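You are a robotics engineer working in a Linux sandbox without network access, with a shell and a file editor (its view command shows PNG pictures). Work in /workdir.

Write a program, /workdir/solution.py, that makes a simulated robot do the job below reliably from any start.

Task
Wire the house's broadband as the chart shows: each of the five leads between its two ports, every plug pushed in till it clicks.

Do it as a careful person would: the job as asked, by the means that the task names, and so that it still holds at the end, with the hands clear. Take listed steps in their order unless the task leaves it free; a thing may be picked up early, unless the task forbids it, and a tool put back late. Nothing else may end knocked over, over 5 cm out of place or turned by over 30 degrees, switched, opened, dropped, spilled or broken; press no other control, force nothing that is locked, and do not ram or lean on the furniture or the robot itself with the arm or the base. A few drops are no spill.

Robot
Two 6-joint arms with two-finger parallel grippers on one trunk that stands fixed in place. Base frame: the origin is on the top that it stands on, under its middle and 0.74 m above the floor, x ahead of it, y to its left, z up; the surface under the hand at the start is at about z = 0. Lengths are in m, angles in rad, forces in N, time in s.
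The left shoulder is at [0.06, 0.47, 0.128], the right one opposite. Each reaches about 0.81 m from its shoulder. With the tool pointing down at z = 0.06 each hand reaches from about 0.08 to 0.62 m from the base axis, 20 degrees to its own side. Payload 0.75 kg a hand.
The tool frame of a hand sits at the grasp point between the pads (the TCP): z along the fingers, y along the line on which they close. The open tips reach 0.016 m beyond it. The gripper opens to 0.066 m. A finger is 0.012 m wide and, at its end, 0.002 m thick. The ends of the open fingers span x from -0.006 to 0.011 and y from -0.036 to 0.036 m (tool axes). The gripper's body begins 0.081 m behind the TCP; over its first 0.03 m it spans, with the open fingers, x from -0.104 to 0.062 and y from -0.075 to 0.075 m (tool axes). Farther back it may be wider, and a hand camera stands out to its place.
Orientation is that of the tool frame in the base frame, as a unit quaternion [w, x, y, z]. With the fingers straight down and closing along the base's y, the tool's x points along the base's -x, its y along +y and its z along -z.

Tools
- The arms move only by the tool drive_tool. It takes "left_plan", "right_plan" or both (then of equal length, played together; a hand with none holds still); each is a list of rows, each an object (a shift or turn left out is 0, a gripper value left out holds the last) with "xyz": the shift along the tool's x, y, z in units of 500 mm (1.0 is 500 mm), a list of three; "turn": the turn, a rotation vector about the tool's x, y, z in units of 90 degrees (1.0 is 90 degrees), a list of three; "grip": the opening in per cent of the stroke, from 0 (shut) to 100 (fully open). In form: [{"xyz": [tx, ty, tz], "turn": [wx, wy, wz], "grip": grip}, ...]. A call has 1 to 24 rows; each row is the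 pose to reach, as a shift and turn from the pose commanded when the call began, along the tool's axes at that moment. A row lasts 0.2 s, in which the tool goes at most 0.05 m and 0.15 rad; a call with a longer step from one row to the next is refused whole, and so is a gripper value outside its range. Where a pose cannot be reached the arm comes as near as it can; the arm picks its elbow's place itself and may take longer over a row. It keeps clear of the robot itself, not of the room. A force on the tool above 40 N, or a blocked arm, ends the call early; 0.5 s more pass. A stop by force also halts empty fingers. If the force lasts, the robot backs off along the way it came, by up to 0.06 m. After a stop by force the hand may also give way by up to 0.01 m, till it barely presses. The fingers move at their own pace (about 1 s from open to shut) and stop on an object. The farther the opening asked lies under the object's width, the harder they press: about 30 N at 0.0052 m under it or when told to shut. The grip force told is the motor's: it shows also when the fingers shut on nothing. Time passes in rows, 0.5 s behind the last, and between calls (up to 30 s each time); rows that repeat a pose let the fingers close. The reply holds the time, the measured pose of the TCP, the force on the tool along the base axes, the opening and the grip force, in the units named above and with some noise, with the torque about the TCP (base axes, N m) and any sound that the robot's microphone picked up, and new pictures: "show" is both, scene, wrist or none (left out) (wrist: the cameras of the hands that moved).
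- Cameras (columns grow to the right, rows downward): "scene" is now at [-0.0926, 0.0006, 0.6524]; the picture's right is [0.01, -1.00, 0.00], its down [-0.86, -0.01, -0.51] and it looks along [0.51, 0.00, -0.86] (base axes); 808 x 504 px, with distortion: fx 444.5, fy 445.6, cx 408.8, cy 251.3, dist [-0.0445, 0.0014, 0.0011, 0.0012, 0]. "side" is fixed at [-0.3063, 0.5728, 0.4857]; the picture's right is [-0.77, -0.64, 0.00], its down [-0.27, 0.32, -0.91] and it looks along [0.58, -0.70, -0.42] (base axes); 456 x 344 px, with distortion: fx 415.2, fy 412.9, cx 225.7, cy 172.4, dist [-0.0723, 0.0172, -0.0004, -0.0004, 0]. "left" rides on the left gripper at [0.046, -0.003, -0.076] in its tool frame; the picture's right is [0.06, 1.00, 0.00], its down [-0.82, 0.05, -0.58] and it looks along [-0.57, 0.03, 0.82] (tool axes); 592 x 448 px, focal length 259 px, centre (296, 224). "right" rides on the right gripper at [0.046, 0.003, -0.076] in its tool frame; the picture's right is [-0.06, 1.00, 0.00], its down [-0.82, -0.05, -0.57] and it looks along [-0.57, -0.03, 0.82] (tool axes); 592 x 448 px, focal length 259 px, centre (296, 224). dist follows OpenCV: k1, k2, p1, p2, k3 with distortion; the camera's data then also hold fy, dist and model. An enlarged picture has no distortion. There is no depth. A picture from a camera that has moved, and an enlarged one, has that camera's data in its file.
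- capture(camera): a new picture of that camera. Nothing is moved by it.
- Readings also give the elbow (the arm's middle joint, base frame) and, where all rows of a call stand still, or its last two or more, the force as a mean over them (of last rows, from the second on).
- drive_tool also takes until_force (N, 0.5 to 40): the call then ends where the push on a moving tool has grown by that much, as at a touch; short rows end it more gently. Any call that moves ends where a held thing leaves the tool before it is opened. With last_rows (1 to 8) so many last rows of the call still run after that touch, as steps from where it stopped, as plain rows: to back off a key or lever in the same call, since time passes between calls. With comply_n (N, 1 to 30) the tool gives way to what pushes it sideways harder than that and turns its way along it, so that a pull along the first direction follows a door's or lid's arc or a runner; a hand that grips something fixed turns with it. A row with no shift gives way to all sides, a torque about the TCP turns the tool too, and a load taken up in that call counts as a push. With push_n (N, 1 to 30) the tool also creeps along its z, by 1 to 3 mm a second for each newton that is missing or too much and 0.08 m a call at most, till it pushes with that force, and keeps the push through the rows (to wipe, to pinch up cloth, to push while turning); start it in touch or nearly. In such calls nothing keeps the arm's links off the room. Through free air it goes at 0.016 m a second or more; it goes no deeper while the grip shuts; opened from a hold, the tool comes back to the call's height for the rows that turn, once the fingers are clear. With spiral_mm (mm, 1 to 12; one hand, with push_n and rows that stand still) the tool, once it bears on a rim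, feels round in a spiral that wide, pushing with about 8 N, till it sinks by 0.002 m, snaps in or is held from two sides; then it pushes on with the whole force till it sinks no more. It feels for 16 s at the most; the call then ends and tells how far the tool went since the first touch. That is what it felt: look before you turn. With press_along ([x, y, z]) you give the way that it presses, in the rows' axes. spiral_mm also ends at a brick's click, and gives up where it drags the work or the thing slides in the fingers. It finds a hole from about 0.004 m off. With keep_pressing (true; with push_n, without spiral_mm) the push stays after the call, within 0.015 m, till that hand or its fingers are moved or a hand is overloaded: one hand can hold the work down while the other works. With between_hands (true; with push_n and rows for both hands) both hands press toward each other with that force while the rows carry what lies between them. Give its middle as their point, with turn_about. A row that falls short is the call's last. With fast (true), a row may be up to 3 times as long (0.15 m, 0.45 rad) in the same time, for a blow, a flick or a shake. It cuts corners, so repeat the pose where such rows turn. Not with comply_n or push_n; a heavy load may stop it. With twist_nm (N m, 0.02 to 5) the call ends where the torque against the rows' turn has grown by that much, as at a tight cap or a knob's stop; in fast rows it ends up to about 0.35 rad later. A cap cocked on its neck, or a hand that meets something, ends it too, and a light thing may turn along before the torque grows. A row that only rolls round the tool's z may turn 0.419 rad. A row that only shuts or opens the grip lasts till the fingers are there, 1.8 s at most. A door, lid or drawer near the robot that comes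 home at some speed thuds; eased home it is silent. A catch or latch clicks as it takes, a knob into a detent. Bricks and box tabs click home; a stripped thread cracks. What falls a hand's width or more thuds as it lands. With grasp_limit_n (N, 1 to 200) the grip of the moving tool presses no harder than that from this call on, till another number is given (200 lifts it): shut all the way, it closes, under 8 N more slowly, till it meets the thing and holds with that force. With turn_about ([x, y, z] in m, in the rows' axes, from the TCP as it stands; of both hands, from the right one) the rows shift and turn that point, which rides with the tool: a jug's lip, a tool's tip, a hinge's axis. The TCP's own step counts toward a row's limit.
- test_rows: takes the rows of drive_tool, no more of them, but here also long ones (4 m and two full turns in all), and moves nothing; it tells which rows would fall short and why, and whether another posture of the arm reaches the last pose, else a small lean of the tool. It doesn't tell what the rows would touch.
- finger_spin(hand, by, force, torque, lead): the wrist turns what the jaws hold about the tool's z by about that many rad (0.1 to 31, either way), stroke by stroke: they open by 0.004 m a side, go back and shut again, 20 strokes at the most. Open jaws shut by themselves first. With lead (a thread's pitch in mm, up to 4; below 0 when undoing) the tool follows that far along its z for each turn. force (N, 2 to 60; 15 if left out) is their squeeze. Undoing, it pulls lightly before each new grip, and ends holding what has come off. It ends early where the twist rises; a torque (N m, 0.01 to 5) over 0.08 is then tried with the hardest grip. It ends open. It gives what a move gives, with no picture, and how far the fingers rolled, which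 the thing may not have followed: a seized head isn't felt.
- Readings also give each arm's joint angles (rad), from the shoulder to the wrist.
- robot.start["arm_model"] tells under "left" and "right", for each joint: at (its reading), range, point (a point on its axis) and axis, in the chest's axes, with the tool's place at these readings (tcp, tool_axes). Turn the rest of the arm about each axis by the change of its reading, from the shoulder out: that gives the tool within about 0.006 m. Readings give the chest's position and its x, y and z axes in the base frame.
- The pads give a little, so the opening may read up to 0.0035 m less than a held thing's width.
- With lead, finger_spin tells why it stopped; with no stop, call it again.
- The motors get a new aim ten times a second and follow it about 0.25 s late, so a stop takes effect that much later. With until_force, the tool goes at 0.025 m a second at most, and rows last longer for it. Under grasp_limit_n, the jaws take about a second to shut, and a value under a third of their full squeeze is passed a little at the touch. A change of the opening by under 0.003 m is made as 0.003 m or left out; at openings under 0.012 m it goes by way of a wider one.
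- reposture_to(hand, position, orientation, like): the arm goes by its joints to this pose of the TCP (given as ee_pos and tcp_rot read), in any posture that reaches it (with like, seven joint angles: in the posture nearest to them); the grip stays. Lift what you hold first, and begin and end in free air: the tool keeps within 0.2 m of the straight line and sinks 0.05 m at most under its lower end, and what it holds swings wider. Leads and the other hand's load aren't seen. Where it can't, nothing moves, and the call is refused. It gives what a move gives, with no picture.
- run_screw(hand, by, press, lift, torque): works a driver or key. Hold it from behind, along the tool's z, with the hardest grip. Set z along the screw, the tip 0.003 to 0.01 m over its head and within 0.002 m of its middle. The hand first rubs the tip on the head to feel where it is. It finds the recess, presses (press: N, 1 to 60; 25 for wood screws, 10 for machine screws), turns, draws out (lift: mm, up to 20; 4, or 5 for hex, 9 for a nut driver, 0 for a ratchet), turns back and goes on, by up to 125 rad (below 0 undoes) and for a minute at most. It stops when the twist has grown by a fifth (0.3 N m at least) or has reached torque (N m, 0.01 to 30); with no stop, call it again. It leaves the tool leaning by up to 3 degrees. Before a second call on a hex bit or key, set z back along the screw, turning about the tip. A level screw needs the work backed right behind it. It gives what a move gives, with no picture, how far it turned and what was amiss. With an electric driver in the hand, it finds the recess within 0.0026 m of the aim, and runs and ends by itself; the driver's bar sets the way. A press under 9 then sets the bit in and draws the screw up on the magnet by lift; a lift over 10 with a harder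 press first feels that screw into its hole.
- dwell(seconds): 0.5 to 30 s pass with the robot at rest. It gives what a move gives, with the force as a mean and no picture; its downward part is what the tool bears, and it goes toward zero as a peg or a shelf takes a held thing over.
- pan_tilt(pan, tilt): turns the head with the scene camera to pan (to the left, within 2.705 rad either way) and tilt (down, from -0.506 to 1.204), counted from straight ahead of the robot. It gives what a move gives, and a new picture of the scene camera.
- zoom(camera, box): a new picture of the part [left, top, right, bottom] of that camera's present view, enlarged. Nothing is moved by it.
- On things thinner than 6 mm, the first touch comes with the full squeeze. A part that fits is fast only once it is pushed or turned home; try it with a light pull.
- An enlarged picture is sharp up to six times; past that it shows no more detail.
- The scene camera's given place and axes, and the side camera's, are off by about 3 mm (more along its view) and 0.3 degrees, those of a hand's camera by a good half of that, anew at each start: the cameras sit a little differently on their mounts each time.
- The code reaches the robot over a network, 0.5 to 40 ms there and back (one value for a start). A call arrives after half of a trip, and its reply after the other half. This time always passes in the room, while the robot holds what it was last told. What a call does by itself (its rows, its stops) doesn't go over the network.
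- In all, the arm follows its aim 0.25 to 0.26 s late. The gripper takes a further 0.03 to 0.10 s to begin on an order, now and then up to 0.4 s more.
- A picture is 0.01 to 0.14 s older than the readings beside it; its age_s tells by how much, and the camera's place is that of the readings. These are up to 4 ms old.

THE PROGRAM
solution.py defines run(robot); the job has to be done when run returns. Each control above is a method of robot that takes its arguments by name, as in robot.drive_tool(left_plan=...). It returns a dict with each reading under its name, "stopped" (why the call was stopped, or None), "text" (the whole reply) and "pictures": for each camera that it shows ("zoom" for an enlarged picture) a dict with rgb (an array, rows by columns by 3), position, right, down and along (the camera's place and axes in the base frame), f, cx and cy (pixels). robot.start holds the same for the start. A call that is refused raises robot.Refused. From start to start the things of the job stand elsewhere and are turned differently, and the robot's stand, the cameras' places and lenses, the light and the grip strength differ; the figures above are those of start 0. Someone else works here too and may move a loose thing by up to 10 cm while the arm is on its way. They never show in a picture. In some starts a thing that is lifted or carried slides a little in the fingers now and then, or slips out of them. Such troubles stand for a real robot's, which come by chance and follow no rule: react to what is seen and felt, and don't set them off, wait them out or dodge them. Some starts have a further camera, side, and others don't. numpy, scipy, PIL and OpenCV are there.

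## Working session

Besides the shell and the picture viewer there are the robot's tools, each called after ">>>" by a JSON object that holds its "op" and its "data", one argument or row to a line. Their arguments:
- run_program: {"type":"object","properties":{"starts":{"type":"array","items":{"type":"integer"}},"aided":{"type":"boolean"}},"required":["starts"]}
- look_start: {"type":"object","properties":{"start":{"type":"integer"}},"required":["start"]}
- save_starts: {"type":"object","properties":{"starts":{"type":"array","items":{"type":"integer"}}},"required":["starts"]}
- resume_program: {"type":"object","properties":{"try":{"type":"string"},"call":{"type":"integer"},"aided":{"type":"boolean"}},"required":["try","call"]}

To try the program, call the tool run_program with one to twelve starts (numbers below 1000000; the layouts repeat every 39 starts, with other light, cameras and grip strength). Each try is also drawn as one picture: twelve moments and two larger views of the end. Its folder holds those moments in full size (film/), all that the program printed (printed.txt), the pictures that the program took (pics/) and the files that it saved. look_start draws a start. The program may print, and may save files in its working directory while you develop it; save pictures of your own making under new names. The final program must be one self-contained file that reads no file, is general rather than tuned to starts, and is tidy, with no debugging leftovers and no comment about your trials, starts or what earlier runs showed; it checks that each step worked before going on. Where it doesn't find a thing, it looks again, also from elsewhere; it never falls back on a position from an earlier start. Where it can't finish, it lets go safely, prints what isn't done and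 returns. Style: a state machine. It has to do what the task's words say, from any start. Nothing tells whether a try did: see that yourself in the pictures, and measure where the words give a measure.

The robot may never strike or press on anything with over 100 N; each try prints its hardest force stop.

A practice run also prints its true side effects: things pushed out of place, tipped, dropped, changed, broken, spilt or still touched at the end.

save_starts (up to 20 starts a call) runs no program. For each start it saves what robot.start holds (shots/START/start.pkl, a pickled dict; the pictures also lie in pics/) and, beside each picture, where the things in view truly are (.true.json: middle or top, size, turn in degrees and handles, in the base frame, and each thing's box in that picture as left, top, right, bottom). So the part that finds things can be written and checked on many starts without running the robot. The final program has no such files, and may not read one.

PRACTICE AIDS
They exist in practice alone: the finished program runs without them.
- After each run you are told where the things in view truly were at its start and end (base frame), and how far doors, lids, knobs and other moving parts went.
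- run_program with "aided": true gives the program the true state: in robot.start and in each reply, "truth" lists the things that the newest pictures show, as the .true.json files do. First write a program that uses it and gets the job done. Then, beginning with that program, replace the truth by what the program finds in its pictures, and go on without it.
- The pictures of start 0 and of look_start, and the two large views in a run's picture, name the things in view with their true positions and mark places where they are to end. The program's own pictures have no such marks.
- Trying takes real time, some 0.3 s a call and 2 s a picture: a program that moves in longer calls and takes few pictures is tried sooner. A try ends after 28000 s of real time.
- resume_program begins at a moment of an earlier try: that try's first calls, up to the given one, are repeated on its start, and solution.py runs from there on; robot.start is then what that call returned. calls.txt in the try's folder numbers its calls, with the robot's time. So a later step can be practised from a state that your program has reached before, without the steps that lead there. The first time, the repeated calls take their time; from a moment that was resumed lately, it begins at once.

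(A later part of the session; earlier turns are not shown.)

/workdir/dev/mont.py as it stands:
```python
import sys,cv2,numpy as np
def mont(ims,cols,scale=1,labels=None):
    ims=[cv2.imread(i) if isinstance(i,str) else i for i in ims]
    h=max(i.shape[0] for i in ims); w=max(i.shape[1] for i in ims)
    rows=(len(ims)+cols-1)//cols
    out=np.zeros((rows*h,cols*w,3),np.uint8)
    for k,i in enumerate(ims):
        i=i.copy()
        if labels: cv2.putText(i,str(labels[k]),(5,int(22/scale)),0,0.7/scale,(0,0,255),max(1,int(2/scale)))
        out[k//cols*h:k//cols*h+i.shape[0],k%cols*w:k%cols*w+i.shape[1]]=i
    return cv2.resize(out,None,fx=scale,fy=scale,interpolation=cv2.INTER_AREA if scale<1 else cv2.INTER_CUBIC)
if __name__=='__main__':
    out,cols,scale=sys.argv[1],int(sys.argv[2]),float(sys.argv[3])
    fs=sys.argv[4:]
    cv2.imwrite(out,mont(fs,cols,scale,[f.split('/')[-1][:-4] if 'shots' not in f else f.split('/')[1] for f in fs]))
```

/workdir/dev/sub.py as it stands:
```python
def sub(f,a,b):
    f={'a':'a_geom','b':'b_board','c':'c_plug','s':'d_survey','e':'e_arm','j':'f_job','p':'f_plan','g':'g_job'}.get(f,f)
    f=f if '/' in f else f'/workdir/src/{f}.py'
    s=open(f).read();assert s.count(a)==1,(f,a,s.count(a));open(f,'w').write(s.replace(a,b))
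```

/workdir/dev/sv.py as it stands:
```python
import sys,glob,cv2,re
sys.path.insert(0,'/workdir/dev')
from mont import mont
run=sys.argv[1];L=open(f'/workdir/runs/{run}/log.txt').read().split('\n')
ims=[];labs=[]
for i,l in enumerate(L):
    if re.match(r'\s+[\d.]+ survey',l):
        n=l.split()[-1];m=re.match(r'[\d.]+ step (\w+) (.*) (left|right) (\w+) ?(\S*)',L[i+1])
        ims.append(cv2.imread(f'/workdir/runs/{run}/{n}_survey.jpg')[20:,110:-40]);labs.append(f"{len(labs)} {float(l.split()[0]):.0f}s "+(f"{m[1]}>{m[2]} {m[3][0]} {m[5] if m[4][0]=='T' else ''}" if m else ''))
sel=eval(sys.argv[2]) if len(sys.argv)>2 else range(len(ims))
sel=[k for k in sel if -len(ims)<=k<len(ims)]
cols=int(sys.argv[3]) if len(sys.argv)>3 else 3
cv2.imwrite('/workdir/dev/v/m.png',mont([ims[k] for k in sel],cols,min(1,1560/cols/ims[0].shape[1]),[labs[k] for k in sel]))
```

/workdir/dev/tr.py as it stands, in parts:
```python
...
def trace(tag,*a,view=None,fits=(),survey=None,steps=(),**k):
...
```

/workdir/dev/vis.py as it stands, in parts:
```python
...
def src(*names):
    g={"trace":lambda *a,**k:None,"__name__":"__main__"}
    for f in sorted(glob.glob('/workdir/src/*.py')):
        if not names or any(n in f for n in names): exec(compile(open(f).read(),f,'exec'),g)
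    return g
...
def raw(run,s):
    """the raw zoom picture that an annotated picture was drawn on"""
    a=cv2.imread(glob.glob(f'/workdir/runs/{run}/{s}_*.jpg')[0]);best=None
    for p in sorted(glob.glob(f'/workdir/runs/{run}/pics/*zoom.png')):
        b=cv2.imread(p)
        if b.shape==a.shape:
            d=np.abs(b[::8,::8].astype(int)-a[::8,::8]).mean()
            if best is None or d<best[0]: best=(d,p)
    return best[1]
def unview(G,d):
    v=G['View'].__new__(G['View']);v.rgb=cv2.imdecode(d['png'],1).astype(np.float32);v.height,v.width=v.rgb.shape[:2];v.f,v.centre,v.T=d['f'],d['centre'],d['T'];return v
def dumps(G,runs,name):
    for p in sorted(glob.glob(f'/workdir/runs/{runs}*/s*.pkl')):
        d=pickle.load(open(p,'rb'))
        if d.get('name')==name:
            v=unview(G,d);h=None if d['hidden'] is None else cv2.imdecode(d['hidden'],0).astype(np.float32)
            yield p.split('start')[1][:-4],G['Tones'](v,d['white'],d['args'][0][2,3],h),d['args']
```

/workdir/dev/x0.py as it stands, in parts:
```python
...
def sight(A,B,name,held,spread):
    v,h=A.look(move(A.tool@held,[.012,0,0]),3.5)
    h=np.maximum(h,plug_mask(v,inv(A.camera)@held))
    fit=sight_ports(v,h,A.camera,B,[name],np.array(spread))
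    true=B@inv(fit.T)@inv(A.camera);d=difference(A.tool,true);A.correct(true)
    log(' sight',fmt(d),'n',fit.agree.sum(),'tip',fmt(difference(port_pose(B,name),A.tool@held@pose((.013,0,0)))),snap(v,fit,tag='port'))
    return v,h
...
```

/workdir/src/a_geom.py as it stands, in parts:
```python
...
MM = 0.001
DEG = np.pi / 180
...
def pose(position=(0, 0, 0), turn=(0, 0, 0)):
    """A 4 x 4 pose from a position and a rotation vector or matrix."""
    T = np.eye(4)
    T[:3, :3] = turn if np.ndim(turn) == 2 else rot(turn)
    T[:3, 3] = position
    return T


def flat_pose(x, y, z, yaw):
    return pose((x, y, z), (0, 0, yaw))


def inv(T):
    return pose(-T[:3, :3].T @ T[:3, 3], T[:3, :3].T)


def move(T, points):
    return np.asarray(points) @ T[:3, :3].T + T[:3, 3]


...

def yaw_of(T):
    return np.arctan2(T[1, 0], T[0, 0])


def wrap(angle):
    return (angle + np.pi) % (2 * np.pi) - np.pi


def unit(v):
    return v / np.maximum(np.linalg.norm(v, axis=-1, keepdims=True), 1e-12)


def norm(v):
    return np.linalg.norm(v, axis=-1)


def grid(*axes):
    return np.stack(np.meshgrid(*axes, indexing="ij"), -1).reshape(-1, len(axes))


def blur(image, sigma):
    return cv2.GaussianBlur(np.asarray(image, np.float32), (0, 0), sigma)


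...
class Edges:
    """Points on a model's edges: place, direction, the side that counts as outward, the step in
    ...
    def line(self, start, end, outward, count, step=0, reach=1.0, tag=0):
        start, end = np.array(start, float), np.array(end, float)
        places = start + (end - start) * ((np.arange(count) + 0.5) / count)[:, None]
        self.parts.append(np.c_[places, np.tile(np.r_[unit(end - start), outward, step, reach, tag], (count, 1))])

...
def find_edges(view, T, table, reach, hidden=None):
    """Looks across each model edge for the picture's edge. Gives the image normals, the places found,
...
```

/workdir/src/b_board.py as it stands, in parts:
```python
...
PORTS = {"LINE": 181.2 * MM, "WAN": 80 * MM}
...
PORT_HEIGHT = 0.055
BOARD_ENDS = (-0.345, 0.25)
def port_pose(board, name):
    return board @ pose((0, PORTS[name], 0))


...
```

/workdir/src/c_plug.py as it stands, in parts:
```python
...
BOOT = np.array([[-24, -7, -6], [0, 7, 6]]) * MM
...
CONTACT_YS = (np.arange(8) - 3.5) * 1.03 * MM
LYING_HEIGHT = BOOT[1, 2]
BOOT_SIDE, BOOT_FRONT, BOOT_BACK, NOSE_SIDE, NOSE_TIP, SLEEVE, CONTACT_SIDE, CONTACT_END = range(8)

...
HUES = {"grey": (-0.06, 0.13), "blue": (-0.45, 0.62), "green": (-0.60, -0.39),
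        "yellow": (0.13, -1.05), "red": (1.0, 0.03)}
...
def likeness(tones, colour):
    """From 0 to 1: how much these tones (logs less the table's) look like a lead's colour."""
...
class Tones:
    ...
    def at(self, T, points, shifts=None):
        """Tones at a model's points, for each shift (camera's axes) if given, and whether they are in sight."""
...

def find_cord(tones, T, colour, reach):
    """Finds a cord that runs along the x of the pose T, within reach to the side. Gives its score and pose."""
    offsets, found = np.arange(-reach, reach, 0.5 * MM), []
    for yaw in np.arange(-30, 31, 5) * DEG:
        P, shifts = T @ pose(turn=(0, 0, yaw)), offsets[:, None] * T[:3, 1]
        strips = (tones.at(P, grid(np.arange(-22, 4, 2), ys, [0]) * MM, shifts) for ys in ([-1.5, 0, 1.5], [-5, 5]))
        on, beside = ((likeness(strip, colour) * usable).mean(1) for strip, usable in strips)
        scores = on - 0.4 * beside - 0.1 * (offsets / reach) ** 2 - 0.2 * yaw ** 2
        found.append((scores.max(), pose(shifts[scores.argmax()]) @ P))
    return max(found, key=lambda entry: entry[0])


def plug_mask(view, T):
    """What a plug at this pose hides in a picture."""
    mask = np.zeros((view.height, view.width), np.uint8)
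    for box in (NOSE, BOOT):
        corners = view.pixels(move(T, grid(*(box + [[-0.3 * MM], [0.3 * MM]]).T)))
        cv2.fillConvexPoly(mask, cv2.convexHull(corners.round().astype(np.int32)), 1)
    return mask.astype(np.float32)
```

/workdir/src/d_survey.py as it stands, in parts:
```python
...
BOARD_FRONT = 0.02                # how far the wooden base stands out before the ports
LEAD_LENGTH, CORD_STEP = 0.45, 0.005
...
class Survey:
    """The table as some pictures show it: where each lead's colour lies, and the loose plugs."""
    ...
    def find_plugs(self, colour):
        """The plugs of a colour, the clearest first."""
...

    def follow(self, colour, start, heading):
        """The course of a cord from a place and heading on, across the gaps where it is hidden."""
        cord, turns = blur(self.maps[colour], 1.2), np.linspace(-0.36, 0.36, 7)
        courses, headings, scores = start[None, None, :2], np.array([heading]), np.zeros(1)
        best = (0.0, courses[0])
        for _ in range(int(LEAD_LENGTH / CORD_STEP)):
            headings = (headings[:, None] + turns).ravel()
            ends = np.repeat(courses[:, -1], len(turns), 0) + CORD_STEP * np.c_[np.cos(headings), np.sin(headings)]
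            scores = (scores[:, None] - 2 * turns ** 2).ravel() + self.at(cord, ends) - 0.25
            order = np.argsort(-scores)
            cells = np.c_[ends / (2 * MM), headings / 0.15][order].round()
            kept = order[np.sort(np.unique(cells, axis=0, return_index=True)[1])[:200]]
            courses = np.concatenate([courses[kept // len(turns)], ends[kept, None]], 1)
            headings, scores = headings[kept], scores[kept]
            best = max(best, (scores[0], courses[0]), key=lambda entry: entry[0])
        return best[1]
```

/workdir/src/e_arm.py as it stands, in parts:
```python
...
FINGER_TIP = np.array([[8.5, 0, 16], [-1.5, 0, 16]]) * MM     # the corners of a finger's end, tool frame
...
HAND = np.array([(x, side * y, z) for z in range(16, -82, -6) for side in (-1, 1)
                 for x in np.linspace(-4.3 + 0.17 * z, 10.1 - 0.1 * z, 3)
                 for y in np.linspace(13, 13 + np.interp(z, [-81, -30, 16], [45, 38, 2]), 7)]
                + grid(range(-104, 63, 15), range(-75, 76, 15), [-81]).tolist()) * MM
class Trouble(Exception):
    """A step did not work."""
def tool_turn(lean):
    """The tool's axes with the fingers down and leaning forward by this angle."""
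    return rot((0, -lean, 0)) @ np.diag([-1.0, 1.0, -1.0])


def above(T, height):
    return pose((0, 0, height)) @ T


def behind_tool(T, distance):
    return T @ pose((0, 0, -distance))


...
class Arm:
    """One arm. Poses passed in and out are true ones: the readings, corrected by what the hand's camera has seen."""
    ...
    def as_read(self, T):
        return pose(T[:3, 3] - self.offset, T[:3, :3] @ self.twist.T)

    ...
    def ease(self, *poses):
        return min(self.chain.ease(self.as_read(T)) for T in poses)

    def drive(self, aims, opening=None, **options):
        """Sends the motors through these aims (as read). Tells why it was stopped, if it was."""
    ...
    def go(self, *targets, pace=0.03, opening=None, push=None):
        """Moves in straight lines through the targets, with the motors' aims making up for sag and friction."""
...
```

```bash
cd /workdir && mkdir -p dev/src_old3 && cp src/*.py dev/src_old3/ && cd dev && cat > e1.py <<'EOF'
from sub import sub
s=open('/workdir/src/c_plug.py').read()
a=s.index('def find_cord(');b=s.index('def plug_mask(')
new='''def find_cord(tones, T, colour, reach):
    """Finds a cord that runs along the x of the pose T, within reach to the side; its width tells its distance.
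    Gives its score and pose."""
    offsets, found = np.arange(-reach, reach, 0.5 * MM), []
    for yaw in np.arange(-30, 31, 5) * DEG:
        P, shifts = T @ pose(GRASPED, (0, 0, yaw)) @ pose(-GRASPED), offsets[:, None] * T[:3, 1]
        strips = (tones.at(P, grid(np.arange(-22, 4, 2), ys, [0]) * MM, shifts) for ys in ([-1.5, 0, 1.5], [-5, 5]))
        on, beside = ((likeness(strip, colour) * usable).mean(1) for strip, usable in strips)
        scores = ndimage.gaussian_filter1d(on - 0.4 * beside, 2) - 0.1 * (offsets / reach) ** 2 - 0.2 * yaw ** 2
        found.append((scores.max(), pose(shifts[scores.argmax()]) @ P))
    score, T = max(found, key=lambda entry: entry[0])
    for search in (2.2 * MM, 1.5 * MM):
        edges, across = Edges(), unit(np.cross([1, 0, 0], inv(T)[:3, 3]))
        for s in (-across, across):
            edges.line(2 * GRASPED + CORD_RADIUS * s, CORD_RADIUS * s, s, 20)
        table = edges.table()
        normal, sides, _, seen = find_edges(tones.view, T, table, search, tones.hidden)
        both = seen[:20] & seen[20:]
        if both.sum() < 8:
            return 0, T
        expected, shown = (np.median(((pixels[20:] - pixels[:20]) * normal[20:]).sum(1)[both])
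                           for pixels in (tones.view.pixels(move(T, table[:, :3])), sides))
        T = pose(move(T, GRASPED) * (np.clip(expected / shown, 0.8, 1.2) - 1)) @ T
    return score, T


'''
open('/workdir/src/c_plug.py','w').write(s[:a]+new+s[b:])
sub('c','LYING_HEIGHT = BOOT[1, 2]\n','LYING_HEIGHT, CORD_RADIUS = BOOT[1, 2], 2.5 * MM\nGRASPED = np.array([-10, 0, 0]) * MM  # where the fingers take it\n')
EOF
python3 e1.py && cat > tc2.py <<'EOF'
from vis import *
G=src();globals().update(G)
ims=[];labs=[]
for run in sys.argv[1].split(','):
  for tag,tones,a in dumps(G,run,'find_cord'):
    sc,T=find_cord(tones,*a);W=tones.view.T@T;W0=tones.view.T@a[0]
    print(run,tag,a[1],'%.2f'%sc,'z0 %.1f z %.1f'%(move(W0,GRASPED)[2]*1000,move(W,GRASPED)[2]*1000),'dist %.0f'%(T[2,3]*1000))
    im=np.ascontiguousarray(tones.view.rgb[...,::-1].astype(np.uint8));ac=unit(np.cross([1,0,0],inv(T)[:3,3]))
    for s in(-1,1):
        p=tones.view.pixels(move(T,np.array([2*GRASPED,0*GRASPED])+s*ac*CORD_RADIUS)).astype(int);cv2.line(im,tuple(p[0]),tuple(p[1]),(255,0,255),2)
    ims.append(im);labs.append(tag)
cv2.imwrite('/workdir/dev/v/m.png',mont(ims[-24:],6,.43,labs[-24:]))
EOF
python3 tc2.py 041
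```

```text
041 3/s062 blue 0.84 z0 2.5 z -10.0 dist 182
041 3/s063 blue 0.85 z0 2.5 z -4.3 dist 132
041 3/s086 green 0.17 z0 2.5 z -25.6 dist 200
041 3/s088 green 0.00 z0 2.5 z 2.5 dist 162
041 3/s090 green 0.81 z0 2.5 z 4.2 dist 161
041 3/s091 green 0.87 z0 2.5 z 11.1 dist 109
041 3/s095 green 0.82 z0 2.5 z 2.6 dist 162
041 3/s096 green 0.89 z0 2.5 z 8.4 dist 112
041 3/s098 green 0.78 z0 2.5 z -1.7 dist 168
041 3/s099 green 0.84 z0 2.5 z 5.7 dist 117
041 4/s076 blue 0.82 z0 2.5 z -13.1 dist 188
041 4/s077 blue 0.82 z0 2.5 z -5.7 dist 137
041 5/s112 yellow 0.78 z0 2.5 z -17.6 dist 194
041 5/s113 yellow 0.77 z0 2.5 z -8.2 dist 139
041 6/s070 green 0.82 z0 2.5 z -10.6 dist 185
041 6/s071 green 0.80 z0 2.5 z -8.1 dist 143
041 7/s032 red 0.83 z0 2.5 z -15.8 dist 194
041 7/s033 red 0.83 z0 2.5 z -7.8 dist 142
041 7/s037 red 0.82 z0 2.5 z -16.9 dist 191
041 7/s038 red 0.82 z0 2.5 z -8.4 dist 142
041 7/s040 red 0.83 z0 2.5 z -17.0 dist 192
041 7/s041 red 0.82 z0 2.5 z -8.1 dist 140
041 7/s104 blue 0.83 z0 2.5 z -12.8 dist 190
041 7/s105 blue 0.84 z0 2.5 z -7.1 dist 142
041 7/s107 blue 0.79 z0 2.5 z -12.7 dist 188
041 7/s108 blue 0.80 z0 2.5 z -6.5 dist 143
```

View /workdir/dev/v/m.png

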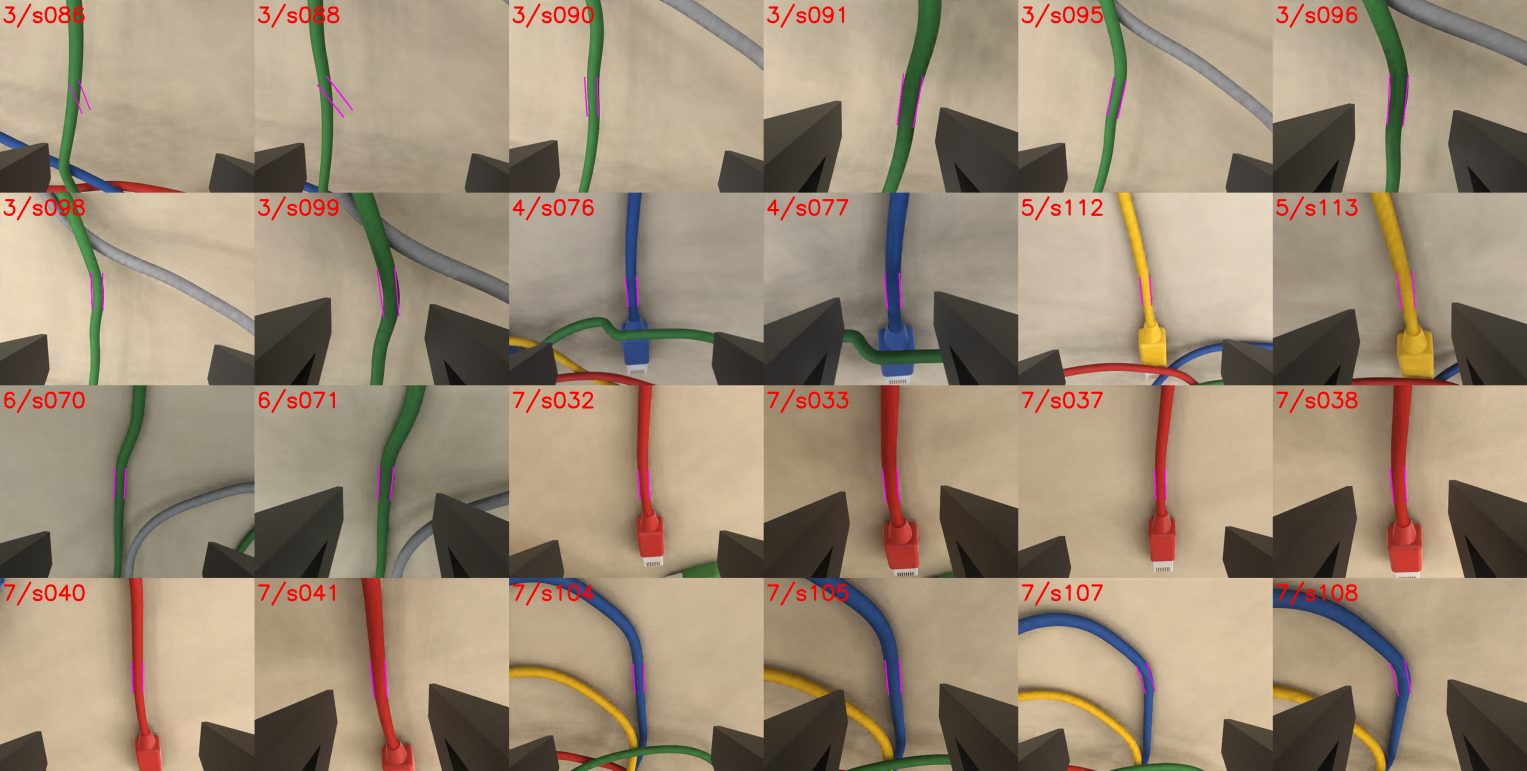

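```bash
cd /workdir && cat > src/f_plan.py <<'EOF'


# ---------------------------------------------------- choosing what to do next

LEANS = np.array([30, 25, 35, 20, 40]) * DEG
CLEAR_BY = 0.052  # how far the hand comes and goes along its fingers, so as to pass the plugs in the ports
HOVER = 0.072     # from how far back along its fingers it first looks at what it is to take
CARRY_HEIGHT = 0.088


def grasp_pose(lean):
    """The tool in a plug's frame, with the finger ends just above the table and behind the boot's front."""
    corners = FINGER_TIP @ tool_turn(lean).T
    return pose((-5.7 * MM - corners[:, 0].max(), 0, -4.8 * MM - corners[:, 2].min()), tool_turn(lean))


def ahead(T, distance):
    return T @ pose((distance, 0, 0))


def heading(way):
    return np.arctan2(way[1], way[0])


@dataclass
class Step:
    """One errand: an arm takes a lead and brings its plug to the port, or only to a better place on the table."""
    colour: str
    port: str
    spot: np.ndarray   # what the fingers take: the plug's frame, or a like one on its cord
    behind: float      # how far behind the plug that is
    to_port: bool
    cost: float
    arm: Arm = None
    grasp: np.ndarray = None


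class Planner:
    """Weighs the errands that the table offers."""

    def __init__(self, arms, board, chart):
        self.arms, self.board, self.chart = arms, board, chart
        self.table, self.wired, self.tried = None, set(), []

    def next_step(self, table):
        self.table = table
        turns = self.order_costs()
        steps = [step for colour in self.chart for port, plug, course, cost in self.loose_ends(colour)
                 for step in self.steps_for(colour, port, plug, course, cost + turns.get(colour, 0))]
        steps.sort(key=lambda step: step.cost)
        trace("survey", survey=table, steps=steps)
        best = None
        for step in steps:
            if best and step.cost >= best.cost:
                break
            if self.choose_grasp(step):
                step.cost += 0 if step.to_port else self.place_for(step, inv(step.grasp))[0]
                if step.cost < (best.cost if best else np.inf):
                    best = step
        if best:
            self.tried.append((best.port, best.spot[:2, 3].copy()))
        return best

    def on_board(self, points):
        return move(inv(self.board), points)

    def other_port(self, step):
        return next(name for name in self.chart[step.colour] if name != step.port)

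    def loose_plugs(self, colour):
        plugs = [plug.T for plug in self.table.plugs[colour] if plug.score > (0.7 if colour == "grey" else 0.6)]
        plugs = [plug for plug in plugs if self.table.at(self.table.open, move(plug, BOOT.mean(0))) > 0.5]
        return plugs[:len(set(self.chart[colour]) - self.wired)]

    # The order of the leads

    def hindrance(self, first, later):
        """How much a lead, hanging from its two ports, will be in the way of one that is wired after it."""
        left, right = (PORTS[name] for name in self.chart[first])
        half, along = (left - right) / 2, np.linspace(-1, 1, 101)
        loop = np.c_[-0.034 - (0.215 - 0.42 * half) * (1 - np.abs(along) ** (0.24 / half)), right + half * (1 + along)]
        left, right = (PORTS[name] for name in self.chart[later])
        cost = any(right < PORTS[name] < left for name in self.chart[first]) * (0.093 / (left - right)) ** 2
        for plug in self.loose_plugs(later):
            x, y, _ = self.on_board(move(plug, GRASPED))
            cost += np.exp(-(norm(loop - (x, y)).min() / 0.035) ** 2) + 0.3 * (x > np.interp(y, loop[:, 1], loop[:, 0]))
        return cost

    def order_costs(self):
        """For each lead that is not begun: the cost of beginning it next. Begun ones are to be finished first."""
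        waiting = [colour for colour, ports in self.chart.items() if not self.wired & set(ports)]
        pairs = {pair: self.hindrance(*pair) for pair in itertools.permutations(waiting, 2)}
        totals = {order: sum(pairs[pair] for pair in itertools.combinations(order, 2)) for order in itertools.permutations(waiting)}
        return {colour: 22 + 4 * (min(totals[order] for order in totals if order[0] == colour) - min(totals.values()))
                for colour in waiting}

    # Where to take a lead

    def loose_ends(self, colour):
        """For each loose end of a lead: its port, its plug if that shows, the cord's course from it on, and a cost."""
        ports, plugs = self.chart[colour], self.loose_plugs(colour)
        free = [port for port in ports if port not in self.wired]
        ends = [(plug, self.table.follow(colour, plug[:3, 3], yaw_of(plug) + np.pi)) for plug in plugs]
        if len(free) == 1:
            seated = port_pose(self.board, ports[1 - ports.index(free[0])])
            ends.append((None, self.table.follow(colour, seated[:3, 3], yaw_of(seated) + np.pi)[::-1]))
        elif free and len(plugs) < 2:
            course = ends[0][1] if ends else self.table.whole_course(colour)
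            ends += [(None, course[::-1]), (None, course)][:2 - len(plugs)]
        for k, (plug, course) in enumerate(ends):
            if len(free) == 1:
                yield free[0], plug, course, 4 * (plug is None)
            elif len(course) > 8:
                # A lead is best begun with the plug that draws its loop open, which leaves the other one in the clear.
                end = flat_pose(*course[0], 0, heading(course[0] - course[8]))
                rest = ends[1 - k][1][:1] if len(plugs) == 2 else course
                outward = -np.sign((rest.mean(0) - course[0]) @ end[:2, 1])
                port = ports[int(outward < 0)]
                opening = outward * (PORTS[port] - self.on_board(end[:3, 3])[1])
                short = (PORTS[ports[0]] - PORTS[ports[1]] - 0.07) / 2 - opening
                yield port, plug, course, 4 * (plug is None) + np.clip(short, 0, 0.03) / 0.02 + np.clip(-opening, 0, 0.12) / 0.02

    def steps_for(self, colour, port, plug, course, cost):
        others = self.other_leads(colour, True)
        spots = [] if plug is None else [(plug, 0, True, 0), (plug, 0, False, 1.5)]
        for k in range(9, min(40, len(course) - 4), 2):
            spot = flat_pose(*course[k], CORD_RADIUS, heading(course[k - 1] - course[k + 3]))
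            spots.append((spot, k * CORD_STEP, False, 1.5 + (k / 14) ** 2))
        for spot, behind, to_port, more in spots:
            more += 10 * self.crowding(others, spot)
            more += sum(0.5 + 4 * (norm(at - spot[:2, 3]) < 12 * MM) for name, at in self.tried if name == port)
            yield Step(colour, port, spot, behind, to_port, cost + more)

    def other_leads(self, colour, lying):
        """A map of the other leads; if lying, the cords that hang high from their ports count for little."""
        low = ((-self.on_board(self.table.places)[..., 0] - 0.03) / 0.08).clip(0.2, 1) if lying else 1
        return np.max([self.table.maps[other] * (low if self.wired & set(ports) else 1)
                       for other, ports in self.chart.items() if other != colour], 0).astype(np.float32)

    def crowding(self, others, spot, margin=0):
        """About how many cords lie where the fingers would come down on this spot."""
        points = grid(np.arange(-20 - margin, 2 + margin), np.arange(-14 - margin, 15 + margin), [0]) * MM
        return float(self.table.at(others, move(spot, points)).mean() / 0.2)

    def crossings(self, others, start, end):
        """About how many cords lie across the straight way between two poses."""
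        points = np.linspace(start[:3, 3], end[:3, 3], int(norm((end - start)[:2, 3]) / MM) + 1)
        return float(self.table.at(others, points).sum() / 7)

    def hand_is_clear(self, tool):
        """Whether the hand keeps off the board, its boxes and the plugs in them, on its way down to this pose."""
        x, y, z = self.on_board(np.vstack([move(behind_tool(tool, back), HAND) for back in (0, 0.015, 0.03)])).T
        hit = (y > BOARD_ENDS[0]) & (y < BOARD_ENDS[1]) & np.where(z < -0.033, x > -0.023, (x > -0.004) & (z < 0.036))
        for port in self.wired:
            hit |= (x > -0.038) & (np.abs(z) < 0.01) & (np.abs(y - PORTS[port]) < 0.01)
        return not hit.any()

    def port_ease(self, arm, port, grasp):
        seat = port_pose(self.board, port)
        return arm.ease(seat @ grasp, ahead(seat, -0.05) @ grasp)

    def choose_grasp(self, step):
        """Gives the step the arm and the lean that suit it best; tells whether any do."""
        choices = []
        for arm, (rank, lean) in itertools.product(self.arms, enumerate(LEANS)):
            grasp = grasp_pose(lean)
            tool = step.spot @ grasp
            ease = arm.ease(tool, behind_tool(tool, CLEAR_BY)) if self.hand_is_clear(tool) else 0
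            if step.to_port and ease:
                ease = min(ease, self.port_ease(arm, step.port, grasp))
            if ease > 0.3 and arm.ease(behind_tool(tool, HOVER), above(behind_tool(tool, HOVER), 0.04)):
                lever = abs(port_pose(self.board, step.port)[1, 3] - arm.chain.points[0][1])
                choices.append((1 - ease + 0.05 * rank + lever, arm, grasp))
        if choices:
            _, step.arm, step.grasp = min(choices, key=lambda choice: choice[0])
        return bool(choices)

    # Where to lay a lead

    def slack(self, step, point):
        """How much cord is to spare between a lead's wired end and the fingers at this point."""
        other = self.other_port(step)
        used = norm(port_pose(self.board, other)[:3, 3] - point) if other in self.wired else 0
        return LEAD_LENGTH - step.behind - used

    def carry_height(self, step, *tools):
        """The height at which the step's plug hangs free, as far as the arm and the cord allow it over these poses."""
        for height in np.arange(step.behind + 0.04, CARRY_HEIGHT, -0.01):
            raised = [above(tool, height) for tool in tools]
            if step.arm.ease(*raised) and all(self.slack(step, tool[:3, 3]) > 0.07 for tool in raised):
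                return height
        return CARRY_HEIGHT

    def place_for(self, step, held):
        """A clear place for the step's plug, from where an arm can take it to its port.
        Gives its cost and the tool's pose there; where there is none, the pose where it was taken."""
        other = self.other_port(step)
        outward, tied = np.sign(PORTS[step.port] - PORTS[other]), other in self.wired
        others, now = self.other_leads(step.colour, False), self.on_board(ahead(step.spot, step.behind)[:3, 3])[:2]
        places = []
        for x, y in grid(-np.arange(0.085, 0.31, 0.015), PORTS[step.port] + np.arange(-0.27, 0.28, 0.015)):
            span = outward * (y - PORTS[other])
            sprung = tied * outward * np.clip(140 * (span - 0.065) - 300 * (x + 0.04), -20, 70) * DEG  # as its cord turns it
            place = self.board @ flat_pose(x, y, LYING_HEIGHT - PORT_HEIGHT, 0.7 * sprung)
            taken = ahead(place, -step.behind)
            if tied and (span < 0.06 or np.hypot(x, span) > 0.27 or self.slack(step, taken[:3, 3]) < 0.08):
                continue
            cost = 5 * self.crowding(others, place, 10) + norm(now - (x, y)) / 0.2 + abs(y - PORTS[step.port]) / 0.4
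            cost += 0.8 * self.crossings(others, step.spot, taken) + 0.8 * self.crossings(others, place, ahead(taken, -0.08))
            cost += sum(norm(at - place[:2, 3]) < 0.025 for name, at in self.tried if name == step.port)
            places.append((cost + (not tied) * max(outward * (now[1] - y), 0) / 0.04, place, 0.3 * sprung))
        usual = grasp_pose(LEANS[1])
        takers = [arm for arm in self.arms if self.port_ease(arm, step.port, usual) > 0.3]
        for cost, place, more in sorted(places, key=lambda entry: entry[0]):
            tool, grasps = ahead(place, -step.behind) @ inv(held), [place @ usual, place @ pose(turn=(0, 0, more)) @ usual]
            if any(arm.ease(*(pose((0.012, -0.016 * arm.sign, 0)) @ grasp for grasp in grasps)) > 0.4
                   and arm.ease(*(behind_tool(grasp, HOVER + 0.01) for grasp in grasps)) > 0.3 for arm in takers):
                if step.arm.ease(tool, above(tool, CARRY_HEIGHT)) > 0.3:
                    return cost, tool
        return np.inf, step.spot @ inv(held)
EOF
cd dev && cat > e2.py <<'EOF'
from sub import sub
sub('c','BOOT[1, 2], 2.5 * MM','BOOT[1, 2], 2.1 * MM')
sub('s','''        return best[1]
''','''        return best[1]

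    def whole_course(self, colour):
        """The course of a cord from end to end, for when neither of its plugs shows."""
        cord = blur(self.maps[colour], 1.2) * self.open
        start = self.places[np.unravel_index(cord.argmax(), cord.shape)]
        part = max((self.follow(colour, start, way) for way in np.arange(0, 360, 45) * DEG), key=len)
        return self.follow(colour, part[-1], heading(part[-min(4, len(part))] - part[-1]))

    def shows_plug(self, colour, T):
        """How much of a boot of this colour shows at a pose: up to 1, and 1 where it is out of sight."""
        points = move(T, grid(np.arange(-22, -5, 2), [-4, 0, 4], [6]) * MM)
        seen = [tones.at(inv(tones.view.T), points) for tones in self.tones]
        return max((likeness(tones, colour).mean() for tones, usable in seen if usable.all()), default=1)
''')
sub('s','def follow(self, colour, start, heading):','def follow(self, colour, start, way):')
sub('s','np.array([heading]), np.zeros(1)','np.array([way]), np.zeros(1)')
sub('p','''def heading(way):
    return np.arctan2(way[1], way[0])


''','')
sub('a','''def yaw_of(T):
    return np.arctan2(T[1, 0], T[0, 0])


def wrap(angle):
    return (angle + np.pi) % (2 * np.pi) - np.pi
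''','''def heading(way):
    return np.arctan2(way[1], way[0])


def yaw_of(T):
    return heading(T[:3, 0])
''')
sub('e','''        return min(self.chain.ease(self.as_read(T)) for T in poses)
''','''        least = 1.0
        for T in poses:
            least = least and min(least, self.chain.ease(self.as_read(T)))
        return least
''')
EOF
python3 e2.py && grep -n "wrap" ../src/*.py; cat > tp.py <<'EOF'
# replay planner on survey dumps
from vis import *
import time,types
G=src();globals().update(G)
def load(p):
    d=pickle.load(open(p,'rb'))
    if 'views' not in d: return None
    n=int(p.split('start')[1].split('/')[0])
    st=pickle.load(open(f'/workdir/shots/{n%39 if n%39<27 else 0}/start.pkl','rb'))
    rb=types.SimpleNamespace(start=st);arms=[Arm(rb,'left'),Arm(rb,'right')]
    for a,c in zip(arms,d['cal']): a.offset,a.twist=c
    P=Planner(arms,d['board'],d['chart']);P.wired=d['wired'];P.tried=d['tried']
    return P,Survey([unview(G,v) for v in d['views']],d['board'])
if __name__=='__main__':
  for run in sys.argv[1:]:
    for p in sorted(glob.glob(f'/workdir/runs/{run}*.pkl' if '/' in run else f'/workdir/runs/{run}/s*.pkl')):
        r=load(p)
        if r is None: continue
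        P,S=r;t=time.time();s=P.next_step(S);t=time.time()-t
        sh={port:S.shows_plug(c,port_pose(P.board,port)) for c,ps in P.chart.items() for port in ps}
        pl=''
        if s and not s.to_port:
            c,tool=P.place_for(s,inv(s.grasp));q=inv(P.board)@ahead(tool@inv(s.grasp),s.behind);pl='from %s to %s yaw %.0f c%.1f'%(P.on_board(ahead(s.spot,s.behind)[:3,3])[:2],q[:2,3],yaw_of(q)/DEG,c)
        print(p.split('start')[1][:-4],len(P.wired),s and (s.colour,s.port,s.arm.side[0],round(s.behind,3),round(float(s.cost),1)),pl,'%.1fs'%t,'min wired %.2f'%min([v for k,v in sh.items() if k in P.wired],default=1),'max free %.2f'%max(v for k,v in sh.items() if k not in P.wired))
EOF
python3 tp.py 041_start3 041_start7
```

```text
3/s005 0 ('red', 'ROOM 4', 'r', 0, 22.3)  1.0s min wired 1.00 max free 1.00
3/s013 1 ('red', 'LAN 2', 'l', 0, 0.1)  1.0s min wired 1.00 max free 1.00
3/s021 2 ('blue', 'LAN 3', 'l', 0.045, 29.8) from [-0.14 -0.11] to [-0.16 -0.08] yaw -0 c0.6 1.3s min wired 1.00 max free 1.00
3/s025 2 ('yellow', 'LAN 4', 'l', 0, 27.8)  0.8s min wired 1.00 max free 1.00
3/s029 2 ('yellow', 'LAN 4', 'l', 0, 27.8)  0.8s min wired 1.00 max free 1.00
3/s037 3 ('grey', 'LINE', 'l', 0, 0.0)  0.8s min wired 1.00 max free 1.00
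3/s045 4 ('yellow', 'LAN 4', 'l', 0, 27.8)  0.6s min wired 1.00 max free 1.00
3/s053 5 ('yellow', 'ROOM 3', 'r', 0, 0.0)  0.6s min wired 1.00 max free 1.00
3/s061 6 ('blue', 'LAN 3', 'l', 0.055, 29.0) from [-0.14 -0.11] to [-0.16 -0.08] yaw -0 c0.5 0.6s min wired 1.00 max free 1.00
3/s064 6 ('blue', 'LAN 3', 'l', 0, 28.2)  0.4s min wired 1.00 max free 1.00
3/s072 7 ('blue', 'ROOM 1', 'r', 0, 6.8)  0.4s min wired 1.00 max free 1.00
3/s080 8 ('green', 'ROOM 2', 'l', 0, 28.8) from [-0.07  0.08] to [-0.2  -0.03] yaw -0 c1.3 3.6s min wired 1.00 max free 1.00
3/s083 8 ('green', 'ROOM 2', 'l', 0, 26.1) from [-0.06 -0.07] to [-0.08 -0.12] yaw -0 c1.4 1.5s min wired 1.00 max free 1.00
3/s085 8 ('green', 'ROOM 2', 'l', 0.065, 27.9) from [-0.08 -0.08] to [-0.2  -0.03] yaw -0 c2.5 2.9s min wired 1.00 max free 1.00
3/s087 8 ('green', 'ROOM 2', 'l', 0.085, 29.3) from [-0.08 -0.08] to [-0.16 -0.07] yaw -0 c2.8 3.3s min wired 1.00 max free 1.00
3/s089 8 ('green', 'ROOM 2', 'l', 0.105, 30.5) from [-0.08 -0.08] to [-0.16 -0.07] yaw -0 c2.8 3.0s min wired 1.00 max free 1.00
3/s092 8 ('green', 'ROOM 2', 'l', 0.125, 31.9) from [-0.07 -0.08] to [-0.14 -0.07] yaw -0 c2.7 2.4s min wired 1.00 max free 1.00
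3/s094 8 ('green', 'ROOM 2', 'l', 0.125, 32.5) from [-0.07 -0.08] to [-0.14 -0.07] yaw -0 c2.8 3.2s min wired 1.00 max free 1.00
3/s097 8 ('green', 'ROOM 2', 'l', 0.135, 33.6) from [-0.09 -0.09] to [-0.14 -0.07] yaw -0 c2.9 2.6s min wired 1.00 max free 1.00
3/s100 8 ('green', 'LAN 1', 'l', 0.065, 29.0) from [-0.13  0.08] to [-0.23  0.08] yaw -0 c0.7 0.7s min wired 1.00 max free 1.00
3/s105 8 ('green', 'LAN 1', 'l', 0.065, 29.2) from [-0.13  0.08] to [-0.23  0.09] yaw -0 c0.7 0.9s min wired 1.00 max free 1.00
3/s109 8 ('green', 'LAN 1', 'l', 0, 26.9)  0.2s min wired 1.00 max free 1.00
7/s005 0 ('red', 'ROOM 4', 'r', 0, 22.6)  0.9s min wired 1.00 max free 0.82
7/s013 1 ('grey', 'LINE', 'l', 0, 0.0)  0.9s min wired 0.80 max free 0.81
7/s021 2 ('red', 'ROOM 4', 'r', 0, 22.6)  0.8s min wired 0.80 max free 0.00
7/s029 3 ('red', 'LAN 2', 'r', 0, 0.0)  0.8s min wired 0.80 max free 0.00
7/s030 3 ('red', 'LAN 2', 'r', 0, 4.6)  1.3s min wired 0.80 max free 0.00
7/s031 3 ('red', 'LAN 2', 'r', 0, 9.1)  2.2s min wired 0.80 max free 0.00
7/s034 3 ('red', 'LAN 2', 'r', 0, 1.7)  0.8s min wired 0.80 max free 0.00
7/s035 3 ('red', 'LAN 2', 'r', 0, 6.2)  1.4s min wired 0.80 max free 0.00
7/s036 3 ('red', 'LAN 2', 'r', 0, 10.7)  1.8s min wired 0.80 max free 0.00
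7/s039 3 ('red', 'LAN 2', 'r', 0, 11.4)  1.9s min wired 0.80 max free 0.00
7/s042 3 ('red', 'LAN 2', 'r', 0, 4.4)  0.8s min wired 0.80 max free 0.00
7/s050 4 ('green', 'ROOM 2', 'l', 0, 28.1) from [-0.06  0.03] to [-0.09  0.  ] yaw 0 c0.7 1.0s min wired 0.80 max free 0.00
7/s058 5 ('yellow', 'ROOM 3', 'r', 0, 0.0)  0.5s min wired 0.80 max free 0.00
7/s066 6 ('green', 'ROOM 2', 'l', 0, 29.9) from [-0.06  0.03] to [-0.09  0.  ] yaw 0 c0.7 0.9s min wired 0.80 max free 0.00
7/s069 6 ('blue', 'LAN 3', 'r', 0.075, 30.6) from [-0.13 -0.17] to [-0.16 -0.08] yaw 0 c0.7 1.0s min wired 0.79 max free 0.00
7/s072 6 ('green', 'ROOM 2', 'r', 0, 25.6)  0.4s min wired 0.79 max free 0.00
7/s080 7 ('green', 'LAN 1', 'l', 0, 0.1)  0.4s min wired 0.84 max free 0.00
7/s088 8 ('blue', 'ROOM 1', 'r', 0, 32.5)  0.1s min wired 0.82 max free 0.00
7/s091 8 ('blue', 'ROOM 1', 'r', 0, 31.2)  0.1s min wired 0.84 max free 0.00
7/s103 9 ('blue', 'LAN 3', 'r', 0.085, 13.5) from [-0.13 -0.08] to [-0.19 -0.03] yaw 38 c0.6 0.2s min wired 0.85 max free 0.00
7/s106 9 ('blue', 'LAN 3', 'r', 0.105, 15.2) from [-0.13 -0.07] to [-0.13  0.03] yaw 31 c0.8 0.2s min wired 0.84 max free 0.00
7/s109 9 ('blue', 'LAN 3', 'r', 0, 15.5)  0.8s min wired 0.85 max free 0.00
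```

```bash
cd /workdir/dev && cat > tp2.py <<'EOF'
from tp import *
for p in ['3/s005','3/s021','3/s045','3/s061','7/s005','7/s050','1/s005','4/s005','5/s005','6/s005']:
    P,S=load('/workdir/runs/041_start'+p+'.pkl');P.table=S
    print(p,{k:round(float(v-22),1) for k,v in P.order_costs().items()},[(e[0],round(float(e[3]),1)) for c in P.chart for e in P.loose_ends(c)])
EOF
python3 tp2.py; python3 sv.py 041_start3 "[0,2,6,8]" 2
```

```text
3/s005 {'grey': 9.0, 'blue': 0.0, 'green': 12.7, 'yellow': 10.2, 'red': 0.3} [('WAN', 0.0), ('LINE', 6.9), ('ROOM 1', 0.1), ('LAN 3', 0.0), ('LAN 1', 7.5), ('ROOM 2', 0.0), ('LAN 4', 0.0), ('ROOM 3', 7.1), ('ROOM 4', 0.0), ('LAN 2', 1.5)]
3/s021 {'grey': 9.0, 'blue': 0.0, 'green': 7.7, 'yellow': 7.8} [('WAN', 0.0), ('LINE', 6.9), ('ROOM 1', 0.1), ('LAN 3', 0.0), ('LAN 1', 7.5), ('ROOM 2', 0.0), ('LAN 4', 0.0), ('ROOM 3', 7.1)]
3/s045 {'blue': 0.0, 'green': 11.7, 'yellow': 2.9} [('ROOM 1', 0.1), ('LAN 3', 0.0), ('LAN 1', 7.5), ('ROOM 2', 0.0), ('ROOM 3', 5.7), ('LAN 4', 1.9)]
3/s061 {'blue': 0.0, 'green': 7.2} [('ROOM 1', 0.1), ('LAN 3', 0.0), ('LAN 1', 7.5), ('ROOM 2', 0.0)]
7/s005 {'grey': 4.6, 'blue': 0.0, 'green': 6.7, 'yellow': 11.2, 'red': 0.6} [('WAN', 0.0), ('LINE', 6.8), ('LAN 3', 0.0), ('ROOM 1', 4.4), ('LAN 1', 4.7), ('ROOM 2', 0.0), ('ROOM 3', 6.8), ('LAN 4', 0.0), ('ROOM 4', 0.0), ('LAN 2', 1.5)]
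7/s050 {'blue': 0.0, 'green': 3.9, 'yellow': 6.3} [('ROOM 1', 4.4), ('LAN 3', 0.0), ('ROOM 2', 0.0), ('LAN 1', 4.7), ('ROOM 3', 6.8), ('LAN 4', 0.0)]
1/s005 {'grey': 5.0, 'blue': 2.0, 'green': 12.0, 'yellow': 11.2, 'red': 0.0} [('WAN', 0.0), ('LINE', 7.4), ('ROOM 1', 0.0), ('LAN 3', 0.7), ('ROOM 2', 0.0), ('LAN 1', 5.1), ('ROOM 3', 5.2), ('LAN 4', 0.0), ('LAN 2', 1.5), ('ROOM 4', 0.0)]
4/s005 {'grey': 4.1, 'blue': 0.0, 'green': 19.7, 'yellow': 3.3, 'red': 1.1} [('LINE', 5.1), ('WAN', 0.0), ('ROOM 1', 0.0), ('LAN 3', 0.2), ('ROOM 2', 0.0), ('LAN 1', 6.1), ('ROOM 3', 1.7), ('LAN 4', 0.0), ('LAN 2', 1.5), ('ROOM 4', 0.0)]
5/s005 {'grey': 4.0, 'blue': 1.4, 'green': 8.0, 'yellow': 9.5, 'red': 0.0} [('WAN', 0.4), ('LINE', 0.0), ('ROOM 1', 4.1), ('LAN 3', 0.0), ('LAN 1', 6.1), ('ROOM 2', 0.0), ('ROOM 3', 3.0), ('LAN 4', 0.0), ('LAN 2', 1.5), ('ROOM 4', 0.0)]
6/s005 {'grey': 6.9, 'blue': 0.0, 'green': 11.9, 'yellow': 8.3, 'red': 1.7} [('LINE', 5.2), ('WAN', 0.0), ('ROOM 1', 0.2), ('LAN 3', 0.0), ('ROOM 2', 0.0), ('LAN 1', 7.2), ('ROOM 3', 5.8), ('LAN 4', 0.0), ('ROOM 4', 0.0), ('LAN 2', 2.2)]
```

View /workdir/dev/v/m.png

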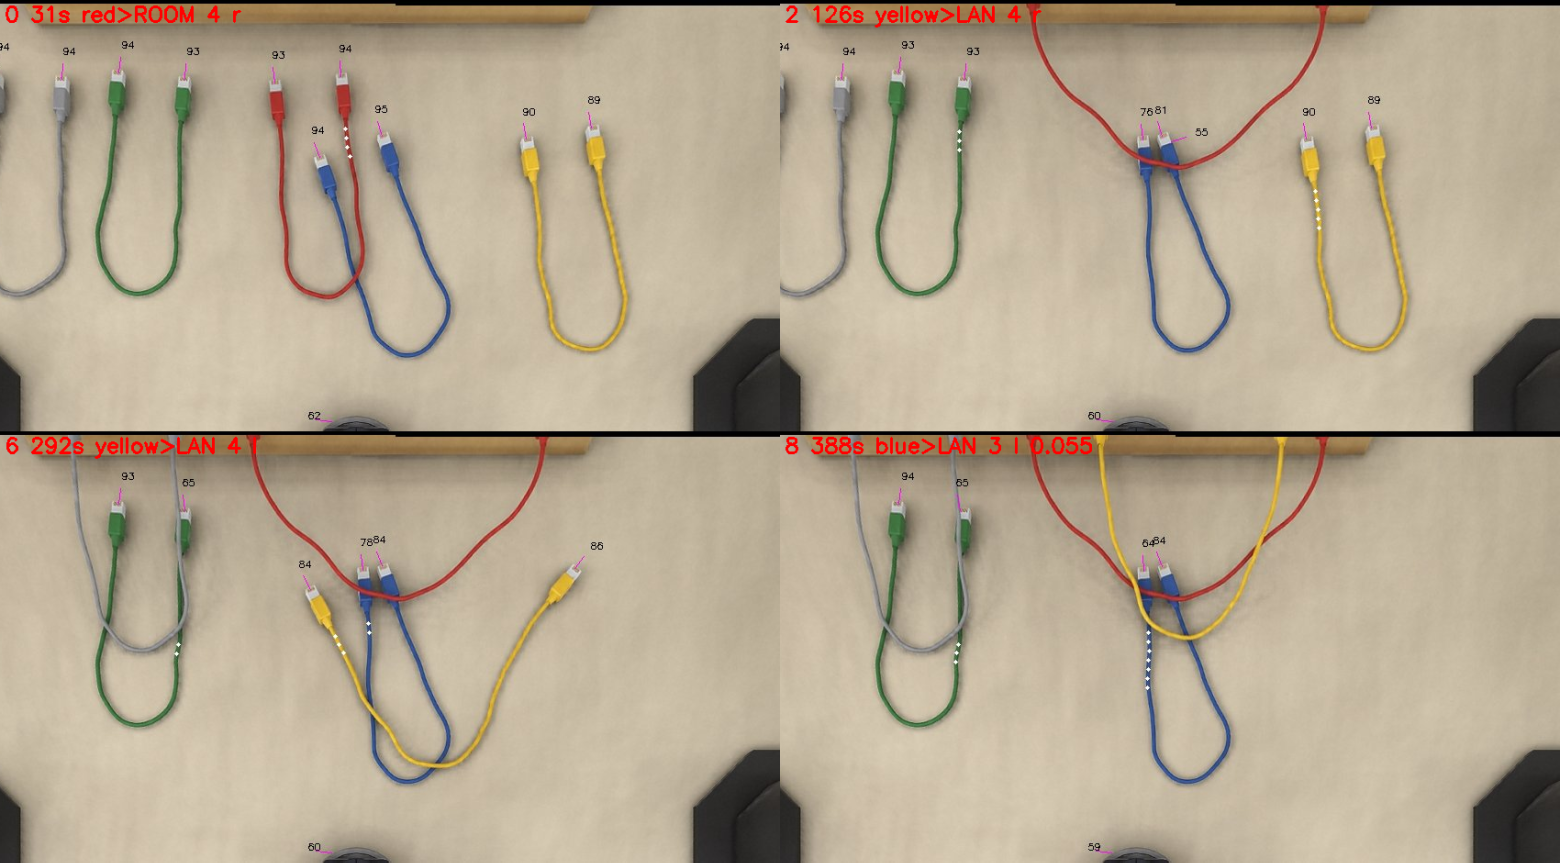

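```bash
cd /workdir/dev && cat > e3.py <<'EOF'
from sub import sub
sub('s','''        self.plugs = {colour: self.find_plugs(colour) for colour in HUES}
''','''        self.maps["grey"] *= 1 - ndimage.maximum_filter(self.maps["blue"], 7)  # a blue cord's rim looks grey
        self.plugs = {colour: self.find_plugs(colour) for colour in HUES}
''')
sub('p','''        low = ((-self.on_board(self.table.places)[..., 0] - 0.03) / 0.08).clip(0.2, 1) if lying else 1
''','''        low = ((self.table.before - 0.03) / 0.08).clip(0.2, 1) if lying else 1
''')
sub('s','''        searched = (on_board[..., 0] < 0.025) | beside
        self.open = (on_board[..., 0] < -BOARD_FRONT) | beside
''','''        self.before = -on_board[..., 0]
        searched, self.open = (self.before > -0.025) | beside, (self.before > BOARD_FRONT) | beside
''')
sub('p','22 + 4 * (min(','22 + 5 * (min(')
sub('e','''    def drive(self, aims, opening=None, **options):
        """Sends the motors through these aims (as read). Tells why it was stopped, if it was."""''','''    def drive(self, aims, opening=None, **options):
        """Sends the motors through these aims (as read)."""''')
sub('e','''                trace("stopped", self.reply["stopped"])
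                return self.reply["stopped"]
        return None
''','''                trace("stopped", self.reply["stopped"])
                raise Stopped(f"the {self.side} arm {self.reply['stopped']}")
''')
sub('e','''class Trouble(Exception):
    """A step did not work."""
''','''class Trouble(Exception):
    """A step did not work."""


class Stopped(Trouble):
    """The robot ended a move early."""
''')
sub('e','        return self.drive(aims + aims[-1:], opening)','        self.drive(aims + aims[-1:], opening)')
sub('e','''            if self.go(pose(beyond) @ target, **options):
                raise Trouble(f"the {self.side} hand was stopped")
''','''            self.go(pose(beyond) @ target, **options)
''')
sub('e','.clip(-7 * MM, 7 * MM)','.clip(np.array([-6, -6, -3]) * MM, 6 * MM)')
sub('e','''        return self.drive([self.aim] * 7, push_n=force, comply_n=1,
                          press_along''','''        self.drive([self.aim] * 7, push_n=force, comply_n=1,
                   press_along''')
EOF
python3 e3.py; grep -h " stopped " ../runs/04*/log.txt ../runs/03[4-9]*/log.txt | sed 's/^ *[0-9.]* stopped //; s/[0-9.]\+/N/g' | sort | uniq -c | cut -c1-330
```

```text
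      5 N trouble descend the left hand was stopped 
      1 N trouble hover the hand was stopped on its way to the plug 
     26 stopped in row N (left hand): it sank and bears again, or is held from two sides; the commanded pose is now the measured one 
      4 stopped in row N (left hand): the arm was blocked; the commanded pose is now the measured one 
     10 stopped in row N (left hand): the force on the tool passed its limit at N N (the readings are from after the stop); the commanded pose is now the measured one 
     32 stopped in row N (right hand): it sank and bears again, or is held from two sides; the commanded pose is now the measured one 
     13 stopped in row N (right hand): the force on the tool passed its limit at N N (the readings are from after the stop); the commanded pose is now the measured one 
      1 stopped in row N (right hand): the held thing left the tool; the commanded pose is now the measured one 
```

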